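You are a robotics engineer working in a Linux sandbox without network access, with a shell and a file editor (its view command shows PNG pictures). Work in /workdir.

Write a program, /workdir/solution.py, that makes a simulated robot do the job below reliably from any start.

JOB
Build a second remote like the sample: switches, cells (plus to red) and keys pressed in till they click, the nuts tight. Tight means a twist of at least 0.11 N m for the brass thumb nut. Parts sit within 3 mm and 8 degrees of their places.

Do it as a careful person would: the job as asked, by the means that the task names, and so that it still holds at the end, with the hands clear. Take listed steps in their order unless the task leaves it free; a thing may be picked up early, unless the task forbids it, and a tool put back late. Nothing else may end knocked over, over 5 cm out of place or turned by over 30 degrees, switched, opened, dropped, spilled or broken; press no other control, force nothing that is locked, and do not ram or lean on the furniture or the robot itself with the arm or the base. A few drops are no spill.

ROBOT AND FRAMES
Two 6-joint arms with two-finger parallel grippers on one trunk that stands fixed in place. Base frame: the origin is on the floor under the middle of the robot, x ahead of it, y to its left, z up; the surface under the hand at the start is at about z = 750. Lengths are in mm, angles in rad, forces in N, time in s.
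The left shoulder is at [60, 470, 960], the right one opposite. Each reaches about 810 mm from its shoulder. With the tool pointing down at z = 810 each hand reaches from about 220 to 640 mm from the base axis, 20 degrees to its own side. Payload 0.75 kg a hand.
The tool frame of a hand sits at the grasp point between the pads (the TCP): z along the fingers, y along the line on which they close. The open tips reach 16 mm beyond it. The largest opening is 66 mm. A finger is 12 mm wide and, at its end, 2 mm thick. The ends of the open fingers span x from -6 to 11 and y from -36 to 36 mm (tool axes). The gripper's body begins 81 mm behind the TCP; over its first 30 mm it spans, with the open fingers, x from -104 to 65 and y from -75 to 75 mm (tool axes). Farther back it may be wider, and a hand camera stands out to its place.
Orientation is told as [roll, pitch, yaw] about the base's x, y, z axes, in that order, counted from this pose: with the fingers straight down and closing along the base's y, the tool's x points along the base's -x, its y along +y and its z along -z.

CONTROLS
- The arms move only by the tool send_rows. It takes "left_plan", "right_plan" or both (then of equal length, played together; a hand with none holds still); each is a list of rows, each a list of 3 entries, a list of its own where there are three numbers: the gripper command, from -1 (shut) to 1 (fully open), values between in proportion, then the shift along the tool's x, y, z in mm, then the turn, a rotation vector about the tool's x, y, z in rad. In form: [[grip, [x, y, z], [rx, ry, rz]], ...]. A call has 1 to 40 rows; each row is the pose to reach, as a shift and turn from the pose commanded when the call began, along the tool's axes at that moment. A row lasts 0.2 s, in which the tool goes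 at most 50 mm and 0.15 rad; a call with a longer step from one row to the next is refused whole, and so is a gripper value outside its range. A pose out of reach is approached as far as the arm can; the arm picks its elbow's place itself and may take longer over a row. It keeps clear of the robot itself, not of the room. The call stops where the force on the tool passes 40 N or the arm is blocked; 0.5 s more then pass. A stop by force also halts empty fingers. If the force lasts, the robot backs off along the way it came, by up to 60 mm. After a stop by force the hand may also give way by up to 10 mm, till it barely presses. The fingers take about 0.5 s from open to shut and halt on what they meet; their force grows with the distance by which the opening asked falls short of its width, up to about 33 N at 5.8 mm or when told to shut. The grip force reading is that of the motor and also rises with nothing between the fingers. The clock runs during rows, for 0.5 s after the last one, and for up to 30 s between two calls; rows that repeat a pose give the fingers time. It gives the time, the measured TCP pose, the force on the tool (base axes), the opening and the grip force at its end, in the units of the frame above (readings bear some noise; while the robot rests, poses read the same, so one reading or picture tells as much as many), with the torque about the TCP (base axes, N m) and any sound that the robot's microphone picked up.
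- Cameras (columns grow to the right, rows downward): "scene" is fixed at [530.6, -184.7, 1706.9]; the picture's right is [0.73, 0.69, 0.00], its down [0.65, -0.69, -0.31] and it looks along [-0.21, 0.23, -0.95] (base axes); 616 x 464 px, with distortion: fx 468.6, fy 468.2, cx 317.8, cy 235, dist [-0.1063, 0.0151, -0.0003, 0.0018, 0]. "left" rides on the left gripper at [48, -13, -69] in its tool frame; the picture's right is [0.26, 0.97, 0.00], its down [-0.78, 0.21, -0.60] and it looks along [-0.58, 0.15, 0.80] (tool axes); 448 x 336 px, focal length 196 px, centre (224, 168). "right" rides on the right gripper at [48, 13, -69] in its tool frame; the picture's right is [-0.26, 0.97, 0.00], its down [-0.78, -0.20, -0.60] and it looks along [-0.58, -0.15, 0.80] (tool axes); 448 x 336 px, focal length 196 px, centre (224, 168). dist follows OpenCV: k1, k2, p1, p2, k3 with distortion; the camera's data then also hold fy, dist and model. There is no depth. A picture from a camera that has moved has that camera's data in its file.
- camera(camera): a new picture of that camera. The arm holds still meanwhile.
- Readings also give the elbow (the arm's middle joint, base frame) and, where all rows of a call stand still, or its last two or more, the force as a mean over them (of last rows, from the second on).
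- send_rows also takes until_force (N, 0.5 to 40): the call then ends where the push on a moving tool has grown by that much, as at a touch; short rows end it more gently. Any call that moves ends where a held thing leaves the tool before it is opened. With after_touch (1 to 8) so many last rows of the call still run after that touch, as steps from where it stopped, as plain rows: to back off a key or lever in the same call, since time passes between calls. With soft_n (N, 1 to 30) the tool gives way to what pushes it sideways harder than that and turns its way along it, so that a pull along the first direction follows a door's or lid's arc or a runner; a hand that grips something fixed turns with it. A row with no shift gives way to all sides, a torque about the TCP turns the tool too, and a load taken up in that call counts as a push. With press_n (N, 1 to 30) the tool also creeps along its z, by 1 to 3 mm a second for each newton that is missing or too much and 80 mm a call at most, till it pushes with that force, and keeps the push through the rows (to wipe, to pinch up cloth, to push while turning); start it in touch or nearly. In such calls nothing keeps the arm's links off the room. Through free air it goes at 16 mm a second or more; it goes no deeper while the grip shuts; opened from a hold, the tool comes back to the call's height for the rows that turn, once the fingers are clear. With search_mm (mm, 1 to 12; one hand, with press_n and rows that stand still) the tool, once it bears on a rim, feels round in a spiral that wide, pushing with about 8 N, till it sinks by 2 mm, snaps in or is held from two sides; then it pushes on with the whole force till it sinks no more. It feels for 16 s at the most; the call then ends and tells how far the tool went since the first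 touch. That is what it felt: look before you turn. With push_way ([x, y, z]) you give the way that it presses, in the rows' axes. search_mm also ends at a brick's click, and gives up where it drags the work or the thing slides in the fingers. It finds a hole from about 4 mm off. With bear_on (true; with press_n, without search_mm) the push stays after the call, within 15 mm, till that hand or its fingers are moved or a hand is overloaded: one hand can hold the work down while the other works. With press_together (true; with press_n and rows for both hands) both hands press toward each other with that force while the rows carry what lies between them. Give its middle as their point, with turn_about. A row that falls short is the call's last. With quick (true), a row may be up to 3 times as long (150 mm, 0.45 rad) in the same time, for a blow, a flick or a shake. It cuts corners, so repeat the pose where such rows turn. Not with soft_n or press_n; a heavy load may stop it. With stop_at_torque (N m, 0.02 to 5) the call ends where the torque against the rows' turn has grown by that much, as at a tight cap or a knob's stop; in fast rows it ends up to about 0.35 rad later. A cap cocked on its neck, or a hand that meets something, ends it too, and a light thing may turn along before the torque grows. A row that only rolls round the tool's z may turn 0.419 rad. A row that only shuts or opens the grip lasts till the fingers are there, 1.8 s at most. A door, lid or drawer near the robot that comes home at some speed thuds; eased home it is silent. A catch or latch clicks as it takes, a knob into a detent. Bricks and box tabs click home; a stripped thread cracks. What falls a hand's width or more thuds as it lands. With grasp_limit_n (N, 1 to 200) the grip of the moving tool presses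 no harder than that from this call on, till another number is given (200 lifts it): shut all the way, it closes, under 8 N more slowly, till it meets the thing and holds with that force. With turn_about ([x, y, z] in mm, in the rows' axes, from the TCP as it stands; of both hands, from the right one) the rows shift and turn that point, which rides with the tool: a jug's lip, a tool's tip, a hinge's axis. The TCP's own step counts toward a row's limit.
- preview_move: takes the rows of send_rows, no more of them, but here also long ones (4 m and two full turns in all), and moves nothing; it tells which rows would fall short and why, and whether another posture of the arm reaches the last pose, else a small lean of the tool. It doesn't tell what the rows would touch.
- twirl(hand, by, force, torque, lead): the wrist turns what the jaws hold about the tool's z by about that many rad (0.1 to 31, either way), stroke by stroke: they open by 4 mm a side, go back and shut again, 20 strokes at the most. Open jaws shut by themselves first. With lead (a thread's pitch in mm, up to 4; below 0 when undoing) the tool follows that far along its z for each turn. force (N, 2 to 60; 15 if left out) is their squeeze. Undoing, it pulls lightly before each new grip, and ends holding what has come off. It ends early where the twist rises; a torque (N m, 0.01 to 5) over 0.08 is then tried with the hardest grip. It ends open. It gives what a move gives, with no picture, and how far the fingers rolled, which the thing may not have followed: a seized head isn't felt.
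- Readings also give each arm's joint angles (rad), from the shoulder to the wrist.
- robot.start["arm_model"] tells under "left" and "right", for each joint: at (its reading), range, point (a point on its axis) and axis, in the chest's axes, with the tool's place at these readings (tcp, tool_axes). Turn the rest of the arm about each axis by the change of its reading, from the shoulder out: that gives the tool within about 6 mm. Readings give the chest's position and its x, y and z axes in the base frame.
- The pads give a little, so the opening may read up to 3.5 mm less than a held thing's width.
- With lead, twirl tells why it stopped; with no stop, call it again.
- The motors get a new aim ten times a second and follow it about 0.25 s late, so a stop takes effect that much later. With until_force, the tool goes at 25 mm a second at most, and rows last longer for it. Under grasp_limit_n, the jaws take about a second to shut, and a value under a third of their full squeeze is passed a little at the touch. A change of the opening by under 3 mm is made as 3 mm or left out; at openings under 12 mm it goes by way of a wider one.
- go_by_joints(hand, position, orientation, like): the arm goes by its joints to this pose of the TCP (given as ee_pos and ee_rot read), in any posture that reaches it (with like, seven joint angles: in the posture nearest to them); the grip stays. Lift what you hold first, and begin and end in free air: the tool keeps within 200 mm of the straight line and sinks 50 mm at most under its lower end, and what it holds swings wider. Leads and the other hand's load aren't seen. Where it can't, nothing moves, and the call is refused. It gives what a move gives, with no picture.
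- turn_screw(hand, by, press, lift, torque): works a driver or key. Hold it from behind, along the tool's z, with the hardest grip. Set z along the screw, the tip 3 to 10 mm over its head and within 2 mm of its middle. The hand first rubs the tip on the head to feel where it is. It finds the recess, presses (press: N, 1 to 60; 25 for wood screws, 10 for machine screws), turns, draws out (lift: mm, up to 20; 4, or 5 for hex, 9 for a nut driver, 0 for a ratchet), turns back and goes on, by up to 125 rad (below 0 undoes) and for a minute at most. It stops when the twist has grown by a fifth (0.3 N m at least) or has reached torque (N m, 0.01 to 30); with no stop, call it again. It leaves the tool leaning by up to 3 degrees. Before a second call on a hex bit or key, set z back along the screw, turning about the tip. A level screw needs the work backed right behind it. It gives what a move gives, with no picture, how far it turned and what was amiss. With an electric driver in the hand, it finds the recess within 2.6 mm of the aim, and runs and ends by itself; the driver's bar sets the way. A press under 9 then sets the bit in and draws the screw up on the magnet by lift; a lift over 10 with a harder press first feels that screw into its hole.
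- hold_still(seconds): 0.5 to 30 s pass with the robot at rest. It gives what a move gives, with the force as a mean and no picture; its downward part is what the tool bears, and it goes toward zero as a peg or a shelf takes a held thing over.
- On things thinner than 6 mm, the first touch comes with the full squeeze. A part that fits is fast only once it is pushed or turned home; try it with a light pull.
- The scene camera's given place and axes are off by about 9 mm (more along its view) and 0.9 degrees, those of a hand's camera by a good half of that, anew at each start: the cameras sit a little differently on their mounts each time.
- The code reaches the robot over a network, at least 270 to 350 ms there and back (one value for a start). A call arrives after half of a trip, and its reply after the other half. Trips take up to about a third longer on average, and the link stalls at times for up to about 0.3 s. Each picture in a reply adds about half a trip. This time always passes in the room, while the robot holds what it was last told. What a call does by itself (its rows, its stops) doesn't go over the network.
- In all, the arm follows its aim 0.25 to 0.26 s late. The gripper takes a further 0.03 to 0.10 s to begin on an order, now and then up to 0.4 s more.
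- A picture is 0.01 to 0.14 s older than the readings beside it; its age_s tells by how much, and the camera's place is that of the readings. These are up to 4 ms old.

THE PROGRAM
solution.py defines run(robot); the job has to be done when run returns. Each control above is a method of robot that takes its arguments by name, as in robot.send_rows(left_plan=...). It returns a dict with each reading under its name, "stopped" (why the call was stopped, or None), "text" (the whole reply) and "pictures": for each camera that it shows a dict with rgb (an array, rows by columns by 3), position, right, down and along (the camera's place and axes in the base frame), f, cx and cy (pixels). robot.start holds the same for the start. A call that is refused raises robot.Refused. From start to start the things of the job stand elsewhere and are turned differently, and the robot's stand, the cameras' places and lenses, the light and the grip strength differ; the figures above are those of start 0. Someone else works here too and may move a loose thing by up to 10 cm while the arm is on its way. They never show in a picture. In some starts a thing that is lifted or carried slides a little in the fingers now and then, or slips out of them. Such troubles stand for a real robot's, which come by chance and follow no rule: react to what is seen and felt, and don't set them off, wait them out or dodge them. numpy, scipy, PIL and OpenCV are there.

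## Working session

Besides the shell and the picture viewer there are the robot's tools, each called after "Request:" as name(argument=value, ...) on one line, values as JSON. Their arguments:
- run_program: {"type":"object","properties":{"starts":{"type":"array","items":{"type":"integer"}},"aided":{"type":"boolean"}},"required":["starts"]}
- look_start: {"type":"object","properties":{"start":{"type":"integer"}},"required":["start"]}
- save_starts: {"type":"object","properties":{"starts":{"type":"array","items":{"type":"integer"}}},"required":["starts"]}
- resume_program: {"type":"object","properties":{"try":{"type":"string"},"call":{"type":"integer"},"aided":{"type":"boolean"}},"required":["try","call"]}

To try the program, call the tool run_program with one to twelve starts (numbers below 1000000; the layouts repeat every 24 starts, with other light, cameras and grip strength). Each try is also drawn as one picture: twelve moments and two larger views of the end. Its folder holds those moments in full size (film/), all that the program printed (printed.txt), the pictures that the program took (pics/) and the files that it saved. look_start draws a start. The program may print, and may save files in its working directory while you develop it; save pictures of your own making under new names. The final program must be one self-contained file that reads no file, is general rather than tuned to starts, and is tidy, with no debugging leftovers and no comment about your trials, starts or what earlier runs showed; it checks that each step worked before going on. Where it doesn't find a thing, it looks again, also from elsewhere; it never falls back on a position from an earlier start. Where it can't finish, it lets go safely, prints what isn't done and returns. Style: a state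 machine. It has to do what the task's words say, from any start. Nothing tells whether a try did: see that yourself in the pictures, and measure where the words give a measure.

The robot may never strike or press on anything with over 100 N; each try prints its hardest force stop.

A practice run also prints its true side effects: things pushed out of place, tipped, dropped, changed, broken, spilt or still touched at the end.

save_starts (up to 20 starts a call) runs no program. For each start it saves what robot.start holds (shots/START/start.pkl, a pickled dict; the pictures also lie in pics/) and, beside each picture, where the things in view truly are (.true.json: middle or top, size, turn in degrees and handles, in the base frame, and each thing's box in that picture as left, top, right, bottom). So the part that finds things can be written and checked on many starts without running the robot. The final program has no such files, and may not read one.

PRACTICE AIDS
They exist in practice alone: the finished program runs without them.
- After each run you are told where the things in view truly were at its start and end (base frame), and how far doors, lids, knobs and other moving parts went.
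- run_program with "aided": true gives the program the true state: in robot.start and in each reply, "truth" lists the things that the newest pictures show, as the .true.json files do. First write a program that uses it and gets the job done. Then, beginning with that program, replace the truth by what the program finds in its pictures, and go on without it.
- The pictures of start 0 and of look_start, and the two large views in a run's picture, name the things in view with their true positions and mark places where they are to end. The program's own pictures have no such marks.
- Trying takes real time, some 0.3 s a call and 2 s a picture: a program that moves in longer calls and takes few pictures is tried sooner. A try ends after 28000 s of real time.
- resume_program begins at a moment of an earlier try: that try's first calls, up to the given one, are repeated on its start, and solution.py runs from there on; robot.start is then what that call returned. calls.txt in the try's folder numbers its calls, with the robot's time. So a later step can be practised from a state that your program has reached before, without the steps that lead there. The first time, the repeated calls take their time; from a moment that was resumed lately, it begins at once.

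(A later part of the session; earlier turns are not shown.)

View /workdir/tmp/a.png

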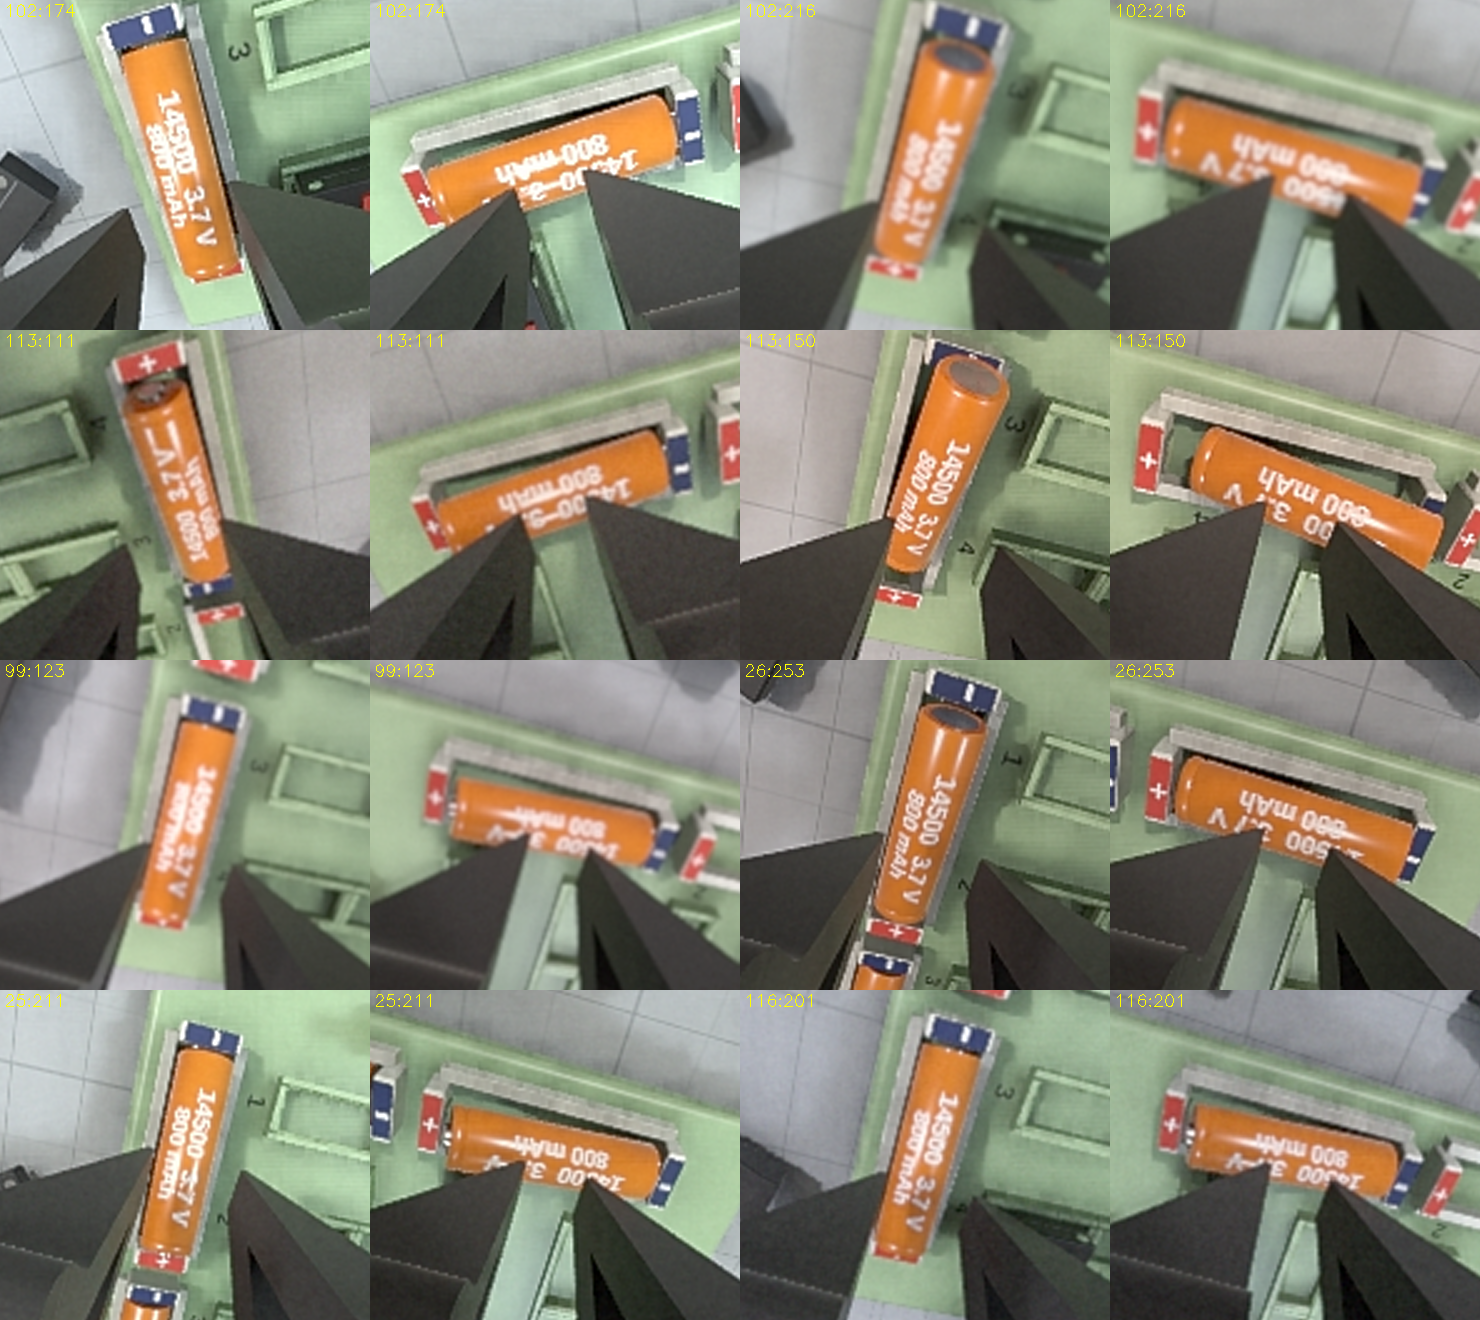

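```bash
cd /workdir; ls; wc -l src/*; cat exp/cfg.py; cat exp/cfg_c.py; cat exp/drive.py
```

```text
a.png
build.py
core.py
exp
lib0.py
pics
runs
shots
solution.py
src
start0
tmp
    92 src/10_base.py
   255 src/20_arm.py
   205 src/30_view.py
   215 src/40_board.py
   289 src/50_parts.py
   228 src/60_hand.py
   153 src/70_plan.py
   276 src/75_bench.py
   600 src/80_job.py
     4 src/90_run.py
  2317 total
RESUME = None
def STOP(job, state, n): return job.setbacks > 11 or n > 600
RESUME = None
def STOP(job, state, n): return job.setbacks > 5 or n > 160
_choose = Job.choose
def choose(s):
    if not hasattr(s, 'stage'):
        s.stage = 0
        doubtful = [p for p in s.bench.parts if p.doubt and p.shape is SWITCH]
        print('doubtful', [(p.place.round(), round(p.doubt, 2)) for p in doubtful])
        s.bench.clutter += [p.corners for p in s.bench.parts if p.shape is SWITCH and not p.doubt]
        s.bench.parts = [p for p in s.bench.parts if p.shape is not SWITCH or p.doubt]
        s.todo = s.todo[7:8] * bool(doubtful) + s.todo[8:11]
    if s.stage == 0 and s.todo and s.todo[0][0] is PLATE:
        s.stage = 1
        stands, d = s.bench.stands(); want = s.bench.case.pose[:3, 3] + [-20, -36, 0]
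        goal = stands[np.linalg.norm(stands[:, :3, 3] - want, axis=1).argmin()]
        print('drag from', s.bench.case.pose[:2, 3], 'to', goal[:2, 3]); s.drag_case(goal)
        print('now', s.bench.case.pose[:2, 3], s.bench.case.pose[1, 0])
    return _choose(s)
Job.choose = choose
def tilt_in(self):
    hand, seat = self.hand, self.bench.case.pose @ self.seat
    paths = np.array([[stepped(seat, np.r_[shift * along + height * Z, tilt * np.cross(along, Z)])
                       for shift, height, tilt in CELL_PATH] for along in (seat[:3, 0], -seat[:3, 0])])
    paths = paths @ inverse(self.held)
    self.tries = getattr(self, 'tries', 0) + 1
    k = self.tries % 2
    above, against, *onward = paths[k] if hand.reaches(paths[k]).all() else paths[1 - k]
    hand.move(above)
    hand.settle(above, (.7, 1, 1.5))
    hand.move(against, 2)
    hand.settle(against, (.7, 1, .7))
    hand.lower(*onward, pace=1.2)
    if self.height() > FITS[CELL].inside:
        hand.lower(shifted(hand.tool, (5 - self.height()) * Z))
    self.follow_part()
    if self.height() > FITS[CELL].inside:
        raise Setback("the cell does not go in")
    return self.release
Job.tilt_in = tilt_in
import pickle, traceback, time, io, copy
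np.set_printoptions(precision=2, suppress=True, linewidth=200)
class Spy:
    """Logs every call."""
    def __init__(s, robot):
        s._r = robot; s.start = robot.start; s.Refused = robot.Refused; s.log = [('start', {}, robot.start)]; s.n = 0
    def __getattr__(s, name):
        f = getattr(s._r, name)
        def g(**kw):
            r = f(**kw); s.n += 1; q = dict(r)
            if q.get('pictures'): q['pictures'] = {k: dict(p, rgb=cv2.imencode('.png', p['rgb'], [cv2.IMWRITE_PNG_COMPRESSION, 1])[1]) for k, p in q['pictures'].items()}
            s.log.append((name, kw, q)); return r
        return g
    def note(s, tag, data): s.log.append(('note', tag, data))
CONST = {'SWITCH': SWITCH, 'KEY': KEY, 'NUT': NUT, 'CELL': CELL, 'PLATE': PLATE}
def freeze(job):
    class P(pickle.Pickler):
        def persistent_id(s, o):
            if isinstance(o, Spy): return 'robot'
            if isinstance(o, Shape): return o.name.upper()
            if isinstance(o, type) and o.__name__ in globals() and o.__module__ == Job.__module__: return 'class ' + o.__name__
    views, job.views = job.views, []
    f = io.BytesIO(); P(f).dump(job); job.views = views; return f.getvalue()
def thaw(data, robot, names=None):
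    names = names or globals()
    class U(pickle.Unpickler):
        def persistent_load(s, k): return robot if k == 'robot' else names[k.split()[-1]]
    return U(io.BytesIO(data)).load()
def watch(robot):
    place = Hand.place
    def logged(h, shot, case=None, *a):
        before = h.calibration.tool(shot[1]); cb = case and case.pose
        v = place(h, shot, case, *a); job = robot.job; p = job.part
        idx = max(i for i, e in enumerate(robot.log) if e[0] == 'camera' and h.name in e[2]['pictures'] and np.allclose(e[2]['pictures'][h.name]['position'], shot[0]['position']))
        robot.note('look', dict(tag=robot.state, hand=h.name, idx=idx, opening=shot[2], pose=v.pose, mount=h.mount, case=case and case.pose, cb=cb, marks=(v.board_marks, v.case_marks), step=step_between(before, h.calibration.tool(shot[1])), part=p and (p.shape.name, p.layer, p.pose), held=job.held, n=robot.n))
        return v
    Hand.place = logged
_print = print
def run(robot):
    spy = Spy(robot); watch(spy)
    def say(*a, **k):
        if str(a[0]).startswith('Setback'): spy.note('setback', a[0][11:]); a = (f'[{spy.n}]', a[0][11:150])
        _print(*a, **k)
    globals()['print'] = say
    try:
        if RESUME:
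            name, call = RESUME
            if callable(name): name = name(robot)
            st = [c for c in pickle.load(open(f'/workdir/runs/{name}/states.pkl', 'rb')) if c[0] <= call][-1]
            assert st[0] == call, st[:2]
            job = thaw(st[2], spy); state = getattr(job, st[1]); spy.n = call
        else:
            job = Job(spy); state = job.set_up
        spy.job = job; states = []
        state = globals().get('patch', lambda j, s: s)(job, state)
        while state:
            spy.state = state.__name__
            states.append((spy.n, state.__name__, freeze(job))); spy.note('state', (spy.n, state.__name__))
            if STOP(job, state.__name__, len(states)): break
            state = job.step(state)
    except Exception: print(traceback.format_exc()[-1200:])
    finally:
        pickle.dump(spy.log, open('log.pkl', 'wb')); pickle.dump(states, open('states.pkl', 'wb'))
RESUME = None
def STOP(job, state, n): return job.setbacks > 5
```

```bash
cd /workdir; cat src/80_job.py src/90_run.py
```

```text
# ---------------------------------------------------------------------------- the job

class Fit:
    """How parts of one shape go into the case; the heights count from their seats."""

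    def __init__(self, entry, inside, release=0.):
        self.entry = entry                      # where the part first meets the case
        self.inside = inside                    # below which it has surely found its way in
        self.release = release                  # how far the fingers take it without force


FITS = {SWITCH: Fit(5.9, 3.2), CELL: Fit(13., 8.3, 3.), PLATE: Fit(16., 3.), KEY: Fit(4.8, 2.4), NUT: Fit(11., 7.5, 4.)}
# A cell's way into its holder: the shift toward the raised end, the height and the tilt.
CELL_PATH = [(3, 16.5, .1), (3, 13, .1), (-4, 13, .068), (-8, 9, .049), (-8.5, 5, .047)]
KINDS = ([(SWITCH, "black")] * 8 + [(CELL, "orange")] * 2 + [(PLATE, "pale green")]
         + [(KEY, colour) for colour in KEY_COLOURS] + [(NUT, "brass")] * 2)
PITCH = .8                                      # of the studs' thread
STROKE = 2.8                                    # how far the wrist turns to either side
TIGHT = .15                                     # the twist to be felt on a nut after the turn has ended, in N m


class Job:
    """A state machine: each state is a method that returns the next state, or None at the end."""
    MOST_SETBACKS, MOST_STEPS = 40, 1500

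    def __init__(self, robot):
        self.robot, self.bench = robot, Bench()
        self.chance = np.random.default_rng(0)
        self.hands, self.hand = [Hand(robot, name) for name in ("left", "right")], None
        self.scene = robot.start["pictures"]["scene"]
        self.todo = None                        # the seats yet to be filled, in order: (shape, colour, seat)
        self.spots = None                       # what the next survey has to show, if not the whole bench
        self.part = self.plan = self.seat = None
        self.held = self.origin = None          # the part's pose in the hand, and the one that it was taken from
        self.strokes = 0                        # begun on the nut that is on its stud
        self.home = self.stand = None           # the case's pose as it was found, and for the work on the nuts
        self.views = []
        self.failed, self.setbacks = None, 0

    def run(self):
        state, steps = self.set_up, 0
        while state:
            state, steps = self.step(self.give_up if steps == self.MOST_STEPS else state), steps + 1

    def step(self, state):
        try:
            return state()
        except (Setback, self.robot.Refused) as trouble:
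            print(f"Setback in {state.__name__}: {trouble}")
            self.failed, self.setbacks = state.__name__, self.setbacks + 1
            if state in (self.give_up, self.finish):
                return self.report
            return self.recover if self.setbacks < self.MOST_SETBACKS else self.give_up

    # ------------------------------------------------------------------------ shared steps

    def use(self, hand):
        """Makes this the hand at work, with the other one out of its way."""
        if self.hand not in (None, hand):
            self.hand.park(self.bench.relief())
        self.hand = hand
        return hand

    def look(self):
        view = self.hand.look(self.bench.case)
        if self.bench.case.lost:
            raise Setback("the case is not where it was")
        return view

    def look_at_part(self, distance):
        """Adds a view of the part from another side."""
        part, relief = self.part, self.bench.relief()
        tool = self.hand.vantage(part.place, relief, self.views, distance, part.pose[:3, 0] * (part.shape is CELL))
        self.hand.travel(tool, relief, WIDEST)
        self.views.append(self.look())

    def match_part(self, span):
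        """Moves the part to the pose near by that the views show best. Gives by how much that is better."""
        part, views = self.part, self.views[::-1]
        found, score = self.bench.match(part.shape, part.colour, views, part.place, span)
        gain = score - part.likeness(views)
        if gain <= 0 or self.bench.knows(found.place, part):
            return 0
        part.pose = levelled(found.pose, part.pose[:3, 0]) if part.shape is CELL else found.pose
        return gain

    def open_seats(self):
        return [seat for shape, colour, seat in self.todo if (shape, colour) == (self.part.shape, self.part.colour)]

    def make_plan(self):
        seats = self.bench.case.pose @ np.array(self.open_seats())
        self.plan = plan_move(self.part.shape, self.part.pose, shifted(seats, FITS[self.part.shape].release * Z),
                              self.hands, self.bench.relief(self.part))

    def best_placed(self, place):
        return min(self.hands, key=lambda hand: hand.stretch(place))

    def survey_round(self, place):
        self.spots = spots_round(place)
        return self.survey

    def hold(self, held):
        """Notes how the part lies in the fingers; None if they are empty."""
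        self.held, self.hand.load = held, np.zeros((0, 3))
        if held is not None:
            self.hand.load = carry(held, np.vstack([self.part.shape.corners, self.part.shape.points]))

    def has_slipped(self):
        return self.held is not None and self.hand.opening < self.plan.width - 4

    def regard(self, doubt):
        """Looks how the part lies in the fingers now."""
        part, view = self.part, self.look()
        if self.has_slipped():
            raise Setback(f"the {part.shape.name} has slipped out")
        self.hold(fit_held(part.shape, part.layer, view, self.hand.tool, self.held, doubt))
        part.pose = self.hand.tool @ self.held

    def close_fingers(self, tool, up, width):
        """Comes down round a thing and grips it."""
        hand = self.hand
        hand.move(shifted(tool, 7 * up), 7)
        hand.settle(shifted(tool, 7 * up), (.8, .8, 2))
        hand.move(tool, 3)
        hand.settle(tool, (1, 1, 1))
        if hand.miss(tool)[:2].max() > 2.5 or hand.tool[2, 3] > tool[2, 3] + 3:
            raise Setback("the fingers do not get down round the part")
        opening = hand.grip
        hand.set_grip(0, 3)
        if not width - 4 < hand.opening < width + 2:
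            hand.set_grip(opening, 2)
            raise Setback("the fingers missed the part")

    def let_go(self, play, rise=24):
        """Opens the fingers till they hold nothing, and takes them straight up."""
        hand = self.hand
        hand.relax()
        hand.set_grip(min(self.plan.width + play, WIDEST), 2)
        if hand.squeeze > 3:
            hand.set_grip(min(hand.opening + 4, WIDEST), 2)
        self.hold(None)
        hand.move(shifted(hand.tool, rise * Z), 5)

    def over_seat(self, height):
        """The tool pose that holds the part this high over its seat; after each miss it aims a little elsewhere."""
        count = self.part.misses % 10
        aside = .5 * np.sqrt(count) * np.array([np.cos(2.4 * count), np.sin(2.4 * count),
                                                .7 * np.sin(4.1 * count) / self.part.shape.radius])
        return shifted(level_stepped(self.bench.case.pose @ self.seat, aside) @ inverse(self.held), height * Z)

    def height(self):
        """How high the part in the fingers is over its seat."""
        return (self.hand.tool @ self.held)[2, 3] - self.seat[2, 3]

    def press_till_click(self, forces):
        hand = self.hand
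        for force in forces:
            if not hand.clicked and hand.force[2] < 31:
                hand.press(force)
        self.bench.case.unsettle(2)

    def bear_on_nut(self, force):
        """Presses on the nut in the fingers, and holds the case in its place by it."""
        aside = self.stand @ self.seat - self.hand.tool @ self.held
        self.hand.press(force, np.clip(aside[:2, 3], -3, 3))

    def follow_part(self):
        """Notes where the fingers have taken the part, and the case with it."""
        case = self.bench.case
        self.part.pose = self.hand.tool @ self.held
        case.pose = shifted(case.pose, (self.part.pose - case.pose @ self.seat)[:3, 3] * [1, 1, 0])
        case.unsettle(2)

    def elbow_bends(self, cases):
        """For each hand, pose of the case and nut yet to be turned: the elbow's angle over that nut."""
        places = carry(cases, [seat[:3, 3] + 30 * Z for shape, _, seat in self.todo if shape is NUT])
        return np.array([hand.elbow_bend(places) for hand in self.hands])

    def drag_case(self, goal):
        """Takes the case by its plate, or else by a post, and draws it over the board to a pose."""
        case, relief = self.bench.case, self.bench.relief()
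        plates = np.array([part.seat for part in self.bench.parts if part.shape is PLATE and part.seat is not None])
        handles = (GRIPS[PLATE], plates) if len(plates) else (POST_GRIPS, POSTS)
        hand, grip, width = plan_drag(*handles, case.pose, goal, self.hands, relief)
        opening = min(width + handles[0].play, WIDEST)
        self.use(hand).travel(shifted(case.pose @ grip, 28 * Z), relief, opening)
        self.look()
        self.close_fingers(case.pose @ grip, Z, width)
        grip = inverse(case.pose) @ hand.tool
        hand.lower(shifted(hand.tool, Z), shifted(goal @ grip, Z), goal @ grip, pace=3)
        hand.relax()
        moved = step_between(case.pose, hand.tool @ inverse(grip))
        case.pose = level_stepped(case.pose, moved[[0, 1, 5]])
        case.unsettle(3)
        hand.set_grip(opening, 2)
        hand.move(shifted(hand.tool, 30 * Z), 5)
        self.look()

    # ------------------------------------------------------------------------ the states: finding things

    def set_up(self):
        """Finds the board, and where each hand and its camera truly are."""
        if self.failed:
            for hand in self.hands:
                hand.follow(np.linspace(hand.joints, hand.PARKED, 25))
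            self.hand, self.scene = None, self.robot.camera(camera="scene")["pictures"]["scene"]
        board = locate_board(self.scene)
        for hand in self.hands:
            self.use(hand).calibrate(board, self.bench.relief())
        return self.survey

    def survey(self):
        """Takes pictures of the spots in question and finds the things in them."""
        spots = np.vstack([BENCH_SPOTS, *map(spots_round, self.bench.haunts)]) if self.spots is None else self.spots
        self.spots, views = None, []
        relief, worker = self.bench.relief(), self.hand
        plans = survey_plan(self.hands, spots, 3, 185, self.chance)
        for hand in sorted(self.hands, key=lambda hand: hand is not worker):
            tools = list(plans[hand])
            while tools:
                tool = tools.pop(hand.effort(np.array(tools)).argmin())
                self.use(hand).travel(tool, relief, None if len(hand.load) else WIDEST)
                views.append(hand.look())
        at_work = self.part if self.held is not None or self.strokes else None
        self.bench.take_stock(views, [(shape, colour) for shape, colour, _ in self.todo] if self.todo else KINDS, at_work)
        if self.todo is None:
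            kinds = KINDS[:11] + [(KEY, colour) for colour in self.bench.order] + KINDS[15:]
            seats = SWITCH_SEATS + CELL_SEATS + [PLATE_SEAT] + KEY_SEATS + NUT_SEATS
            self.todo = [(*kind, seat) for kind, seat in zip(kinds, seats)]
        if self.todo and self.todo[0][0] is not NUT:
            self.home = self.bench.case.first_pose
        if not at_work:
            return self.choose
        if self.strokes:
            return self.grip_nut
        self.use(self.plan.hand)
        return self.set_aside if self.plan.seat is None else self.bring

    def choose(self):
        """Picks the next part: switches, cells, the plate, keys, nuts."""
        case = self.bench.case.pose
        if not self.todo:
            return self.check_case
        if self.todo[0][0] is NUT:
            self.stand = case
            if self.elbow_bends(case).max(0).min() < .58:
                return self.draw_case_near
        kinds = [(shape, colour) for shape, colour, _ in self.todo if shape is self.todo[0][0]]
        loose = [part for part in self.bench.parts if part.seat is None and (part.shape, part.colour) in kinds]
        loose.sort(key=lambda part: (part.setbacks // 2, part.doubt, part.setbacks,
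                                     np.linalg.norm(part.place - case[:3, 3])))
        for self.part in loose:
            self.make_plan()
            if self.plan or self.part.doubt:
                self.use(self.plan.hand if self.plan else self.best_placed(self.part.place))
                return self.inspect
        if loose:
            self.part = loose[0]
            return self.make_room
        self.part, self.bench.leniency = None, min(self.bench.leniency + .04, .16)
        raise Setback(f"no {kinds[0][0].name} is in sight")

    def inspect(self):
        """Looks at the part from near by, and from more sides while it is not plain just how it lies."""
        part, self.views = self.part, []
        self.look_at_part(max(125, 2 * part.shape.radius))
        for distance, enough in ((125, .95), (100, .88), (100, .6 - self.bench.leniency)):
            self.look_at_part(max(distance, 2 * part.shape.radius))
            for span in (6, 16):
                self.match_part(span)
                if part.likeness(self.views) > .95:
                    break
            if part.likeness(self.views) > enough:
                part.doubt = 0.
                if part.shape is CELL:
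                    part.orient(self.views)
                self.make_plan()
                return self.take if self.plan else self.choose
        self.bench.lose(part)
        if part.doubt:
            return self.choose
        raise Setback(f"the {part.colour} {part.shape.name} is not where it was")

    def make_room(self):
        """Draws the case toward a hand, if that opens a way to fit the part."""
        case, (stands, distances) = self.bench.case, self.bench.stands()
        pose, seat = case.pose, self.open_seats()[0][:3, 3]
        for hand, caution in itertools.product(self.hands, (.012, .002)):
            case.pose = stand = stands[(hand.stretch(carry(stands, [seat])[:, 0]) + caution * distances ** 2).argmin()]
            self.make_plan()
            case.pose = pose
            if self.plan:
                self.drag_case(stand)
                return self.choose
        part = self.part
        self.bench.lose(part)
        raise Setback(f"no hand can take and fit the {part.colour} {part.shape.name}")

    # ------------------------------------------------------------------------ the states: moving a part

    def take(self):
        part, plan = self.part, self.plan
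        hand, opening = self.use(plan.hand), min(plan.width + plan.play, WIDEST)
        tool = part.pose @ plan.grip
        up = unit(Z - tool[2, 1] * tool[:3, 1])
        hand.travel(shifted(tool, 20 * up), self.bench.relief(), opening)
        self.views.append(view := self.look())
        part.pose = polish(part.shape, part.layer, self.views + [view], part.pose, spread(.7, .02))
        if part.likeness([view]) < .3:
            raise Setback(f"the {part.shape.name} is no longer under the fingers")
        if part.likeness(self.views) < .95 and self.match_part(6) > .06:
            self.make_plan()
            return self.take if self.plan else self.choose
        hand.heard = ""
        self.close_fingers(part.pose @ plan.grip, up, plan.width)
        self.origin = part.pose
        self.hold(squeezed(inverse(hand.tool) @ part.pose, inverse(plan.grip)))
        if hand.clicked:                        # it lay in a seat, and the fingers have pushed it home
            case = self.bench.case.pose
            self.seat = min(self.open_seats(), key=lambda seat: np.linalg.norm((case @ seat)[:3, 3] - part.place))
            return self.release
        hand.move(shifted(hand.tool, 22 * up), 6)
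        if plan.seat is None:
            return self.put_down
        if part.shape is CELL and part.polarity < .9:
            return self.set_aside
        seat = self.open_seats()[plan.seat]
        self.seat = seat @ nearest_like(part.shape, inverse(self.bench.case.pose @ seat) @ plan.goal)
        if part.shape is PLATE:                 # its edges show best here, over the white board
            self.regard(.7)
        return self.bring

    def set_aside(self):
        """Picks a free spot for the part in the fingers, or else the one that it came from."""
        opening = min(self.plan.width + self.plan.play, WIDEST)
        goal = plan_rest(self.part.shape, self.held, self.hand, opening, self.bench.relief(self.part))
        self.plan.goal, self.plan.seat = self.origin if goal is None else goal, None
        return self.put_down

    def put_down(self):
        """Puts the part down, to take it anew."""
        part, plan, hand = self.part, self.plan, self.hand
        hand.travel(shifted(plan.goal @ inverse(self.held), 15 * Z), self.bench.relief(part))
        self.regard(.7)
        goal = plan.goal @ inverse(self.held)
        hand.move(shifted(goal, 4 * Z), 6)
        hand.lower(shifted(goal, -.3 * Z))
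        part.pose = laid_flat(part.shape, hand.tool @ self.held)
        self.let_go(plan.play)
        return self.inspect

    def bring(self):
        """Brings the part over its seat, high enough to be clear of the case wherever that stands."""
        part, hand = self.part, self.hand
        if part.shape is NUT:                   # with the camera toward the case
            seats = self.seat @ GRIPS[NUT].likes
            tools = self.bench.case.pose @ seats @ inverse(self.held)
            outward = unit(tools[:, :3, 3] - self.bench.case.pose[:3, 3])
            self.seat = seats[(hand.strain(tools) - (tools[:, :3, 0] * outward).sum(1)).argmin()]
        bottom = carry(self.seat, part.shape.corners)[:, 2].min()
        hand.travel(self.over_seat(STUD_TOP + 9 - bottom), self.bench.relief(part))
        self.regard(.25 if part.shape is PLATE else .7)
        return self.aim

    # ------------------------------------------------------------------------ the states: fitting a part

    def aim(self):
        """Holds the part just over its seat, by what the camera shows of both."""
        part, hand, fit = self.part, self.hand, FITS[self.part.shape]
        seated = self.over_seat(fit.release)
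        room = self.bench.relief(part).room(seated, self.plan.width + 2, 0)
        if not hand.reaches(seated) or room < -2 or -seated[2, 2] < STEEPEST_FIT - .05:
            raise Setback(f"the {part.shape.name} has slid too far in the fingers")
        hand.move(self.over_seat(fit.entry + 3.5), 6)
        self.regard(.25 if part.shape is PLATE else .5)
        hand.settle(self.over_seat(fit.entry + 2.5), (.4, .4, 1.5))
        return self.tilt_in if part.shape is CELL else self.insert

    def tilt_in(self):
        """Sets one end of the cell in first, and holds it against its wall while the other end sinks."""
        hand, seat = self.hand, self.bench.case.pose @ self.seat
        paths = np.array([[stepped(seat, np.r_[shift * along + height * Z, tilt * np.cross(along, Z)])
                           for shift, height, tilt in CELL_PATH] for along in (seat[:3, 0], -seat[:3, 0])])
        paths = paths @ inverse(self.held)
        above, against, *onward = min(paths, key=lambda tools: (hand.strain(tools) + 4 * tools[:, 2, 2]).mean())
        hand.move(above)
        hand.settle(above, (.7, 1, 1.5))
        hand.move(against, 2)
        hand.settle(against, (.7, 1, .7))
        hand.lower(*onward, pace=1.2)
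        if self.height() > FITS[CELL].inside:
            hand.lower(shifted(hand.tool, (5 - self.height()) * Z))
        self.follow_part()
        if self.height() > FITS[CELL].inside:
            raise Setback("the cell does not go in")
        return self.release

    def insert(self):
        """Lowers the part, and lifts it again if it stands on the rim."""
        part, hand, fit = self.part, self.hand, FITS[self.part.shape]
        hand.lower(self.over_seat(fit.entry - 4.3))
        if self.height() < fit.entry - 2.2 and not hand.clicked:
            hand.lower(shifted(hand.tool, (fit.release - self.height() - .5) * Z))
        self.bench.case.unsettle(1.5)
        if hand.clicked or self.height() < fit.inside:
            return self.press if part.shape in (SWITCH, KEY) else self.release
        hand.relax()
        if hand.clicked:
            return self.release
        part.misses += 1
        hand.move(shifted(hand.tool, (fit.entry + 4 - self.height()) * Z), 3)
        if part.misses % 7 == 0:
            raise Setback(f"the {part.shape.name} does not go in")
        return self.aim

    def press(self):
        """Presses the part home in the fingers."""
        self.press_till_click((8, 13, 18, 22))
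        return self.release

    def release(self):
        part, hand = self.part, self.hand
        part.pose = hand.tool @ self.held
        self.let_go(TIGHT_PLAY)
        if part.shape is NUT:
            self.strokes = 1
            return self.grip_nut
        return self.check_plate if part.shape is PLATE else self.record if hand.clicked else self.poke

    def poke(self):
        """Presses the part home with the finger tips; one that stays too high is taken anew."""
        hand, part = self.hand, self.part
        self.look()
        seat = self.bench.case.pose @ self.seat
        top = seat[2, 3] + (6 if part.shape is KEY else part.shape.corners[:, 2].max())
        turns, leans = box((-np.pi / 2, np.pi / 2), np.arange(-.4, .41, .1), [0]).T[:2]
        axes = tool_axes(np.arctan2(seat[1, 0], seat[0, 0]) + turns, leans)
        tools = frame(np.r_[seat[:2, 3], top] - axes @ TIP, axes)
        tool = tools[(.3 * hand.effort(tools) + hand.strain(tools) + 3 * np.abs(leans)).argmin()]
        hand.travel(shifted(tool, 14 * Z), self.bench.relief(), 13)
        self.look()
        hand.move(shifted(tool, 6 * Z), 4)
        hand.settle(shifted(tool, 6 * Z), (.7, .7, 2))
        hand.lower(tool)
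        self.press_till_click((8, 14, 20, 25, 29))
        hand.relax()
        hand.move(shifted(hand.tool, 24 * Z), 5)
        if not hand.clicked:
            raise Setback(f"the {part.shape.name} does not click in")
        return self.record

    def check_plate(self):
        """Looks how the plate lies on its posts, since the keys have to follow its slots."""
        part, self.views = self.part, []
        part.pose = self.bench.case.pose @ self.seat
        for _ in range(2):
            self.look_at_part(140)
        case = self.bench.case.pose
        part.pose = case @ self.seat
        if part.likeness(self.views) < .25:
            raise Setback("the plate does not lie on its posts")
        for view in self.views:
            view.free &= plain_background(view, case)
        seat = inverse(case) @ polish(PLATE, part.layer, self.views, part.pose, level_doubt(.8, .01))
        self.todo = [(shape, colour, seat @ inverse(self.seat) @ goal if shape is KEY else goal)
                     for shape, colour, goal in self.todo]
        self.seat = seat
        self.bench.case.solids = [CASE_BASE, carry(seat, PLATE.corners)]
        return self.record

    def turn_nut(self):
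        """Turns the nut by one stroke of the wrist, in small steps once it is near the plate."""
        hand = self.hand
        free = (self.height() - 1.6) * 2 * np.pi / PITCH
        self.bear_on_nut(6)
        twists = [0]
        while (left := STROKE + hand.side * hand.joints[5]) > .05:
            turn = min(left, np.clip(free, .11, 1.2))
            hand.roll(turn, .145)
            free -= turn
            twists.append(hand.twist)
            if max(twists[-1] - .04, np.mean(twists[-2:])) > .11:
                return self.tighten
        return self.swing_back

    def tighten(self):
        """Bears down on the nut, so that the case holds against the twist, and feels whether it is tight."""
        self.bear_on_nut(10)
        twists = []
        while len(twists) < 3 or len(twists) < 10 and np.mean(twists[-3:]) < TIGHT + .04:
            self.hand.roll(.03, .145)
            twists.append(self.hand.twist)
        if max(np.mean(twists[-3:]), np.mean(twists[-5:])) < TIGHT:
            return self.turn_nut
        self.follow_part()
        self.bench.case.swing(self.part.place, -.05)
        self.let_go(TIGHT_PLAY)
        return self.record

    def swing_back(self):
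        """Lets go of the nut and turns the wrist back over it."""
        self.follow_part()
        self.let_go(TIGHT_PLAY, 8)
        self.hand.roll(self.hand.side * self.hand.joints[5] - STROKE, .4)
        self.strokes += 1
        return self.grip_nut if self.strokes < 20 else self.give_up

    def grip_nut(self):
        """Takes the nut on its stud with the tool along the stud and the wrist turned back."""
        part, place = self.part, (self.bench.case.pose @ self.seat)[:3, 3]
        hand = self.use(self.best_placed(place))
        if hand.elbow_bend(place + 30 * Z) < .5:
            return self.draw_case_near
        above = hand.upright(place + 32 * Z, STROKE)
        if (np.abs(step_between(hand.tool, above)) > [6, 6, 15, .2, .2, .2]).any():
            hand.travel(above, self.bench.relief(), self.plan.width + TIGHT_PLAY)
        view = self.look()
        guess = frame(np.r_[(self.bench.case.pose @ self.seat)[:2, 3], part.place[2]])
        part.pose = polish(NUT, part.layer, [view], guess, spread([.4, .4, 2], .003), (4, 3, 2))
        self.close_fingers(hand.upright(part.place + 18 * Z, STROKE), Z, self.plan.width)
        self.hold(inverse(hand.tool) @ part.pose)
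        return self.turn_nut

    def draw_case_near(self):
        """Draws the case to where a hand can point straight down at each stud."""
        stands, distances = self.bench.stands()
        lack = np.maximum(.68 - self.elbow_bends(stands).max(0).min(-1), 0)
        self.stand = stands[(1000 * lack + distances).argmin()]
        self.drag_case(self.stand)
        return self.grip_nut if self.strokes else self.choose

    def check_case(self):
        """Looks at the finished remote, and draws it back to its place if it is off that."""
        case = self.bench.case
        self.hand.travel(self.hand.vantage(case.pose[:3, 3], self.bench.relief(), distance=170), self.bench.relief(), WIDEST)
        self.look()
        off = step_between(case.pose, self.home)
        if np.linalg.norm(off[:2]) > 25 or abs(off[5]) > .25:
            self.drag_case(self.home)
        return self.finish

    def record(self):
        """Notes that the part is in its seat."""
        self.part.seat, self.strokes, self.bench.leniency = self.seat, 0, 0.
        self.todo = [(shape, colour, seat) for shape, colour, seat in self.todo
                     if shape is not self.part.shape or np.linalg.norm(seat[:3, 3] - self.seat[:3, 3]) > 8]
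        return self.choose

    # ------------------------------------------------------------------------ the states: trouble and the end

    def recover(self):
        """Takes the hand up after a setback, and picks the way to go on."""
        hand, part = self.hand, self.part
        if self.failed == "set_up" or self.todo is None:
            return self.set_up if self.failed == "set_up" else self.survey
        if part:
            part.setbacks += 1
        slipped = self.has_slipped()
        if self.failed in ("insert", "press") and self.held is not None and not slipped:
            if self.height() < FITS[part.shape].inside:
                return self.release
        if hand.grip == 0 and (slipped or self.strokes or self.held is None):
            hand.relax()
            hand.set_grip(min(hand.opening + TIGHT_PLAY, WIDEST), 2)
            self.hold(None)
        if hand.tool[2, 3] < 80:
            hand.relax()
            hand.move(shifted(hand.tool, 22 * Z), 5)
        if self.bench.case.lost or not part or self.failed == "survey":
            return self.survey
        if self.strokes:
            return self.grip_nut
        if slipped:
            part.pose = hand.tool
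            self.bench.lose(part)
            return self.survey_round(part.place)
        if self.held is not None:
            return self.set_aside
        return self.inspect if self.failed in ("poke", "check_plate") else self.survey_round(part.place)

    def give_up(self):
        """Puts down what the hand holds."""
        if self.held is not None:
            if not self.strokes and not self.has_slipped():
                self.set_aside()()
            else:
                self.let_go(TIGHT_PLAY)
        return self.finish

    def finish(self):
        if self.hand and self.hand.calibration:
            self.hand.park(self.bench.relief())
        return self.report

    def report(self):
        left = Counter(f"{colour} {shape.name}" for shape, colour, *_ in (KINDS if self.todo is None else self.todo))
        print("Not fitted: " + ", ".join(f"{count} x {name}" for name, count in left.items()) if left
              else "The remote is built.")


def run(robot):
    Job(robot).run()
```

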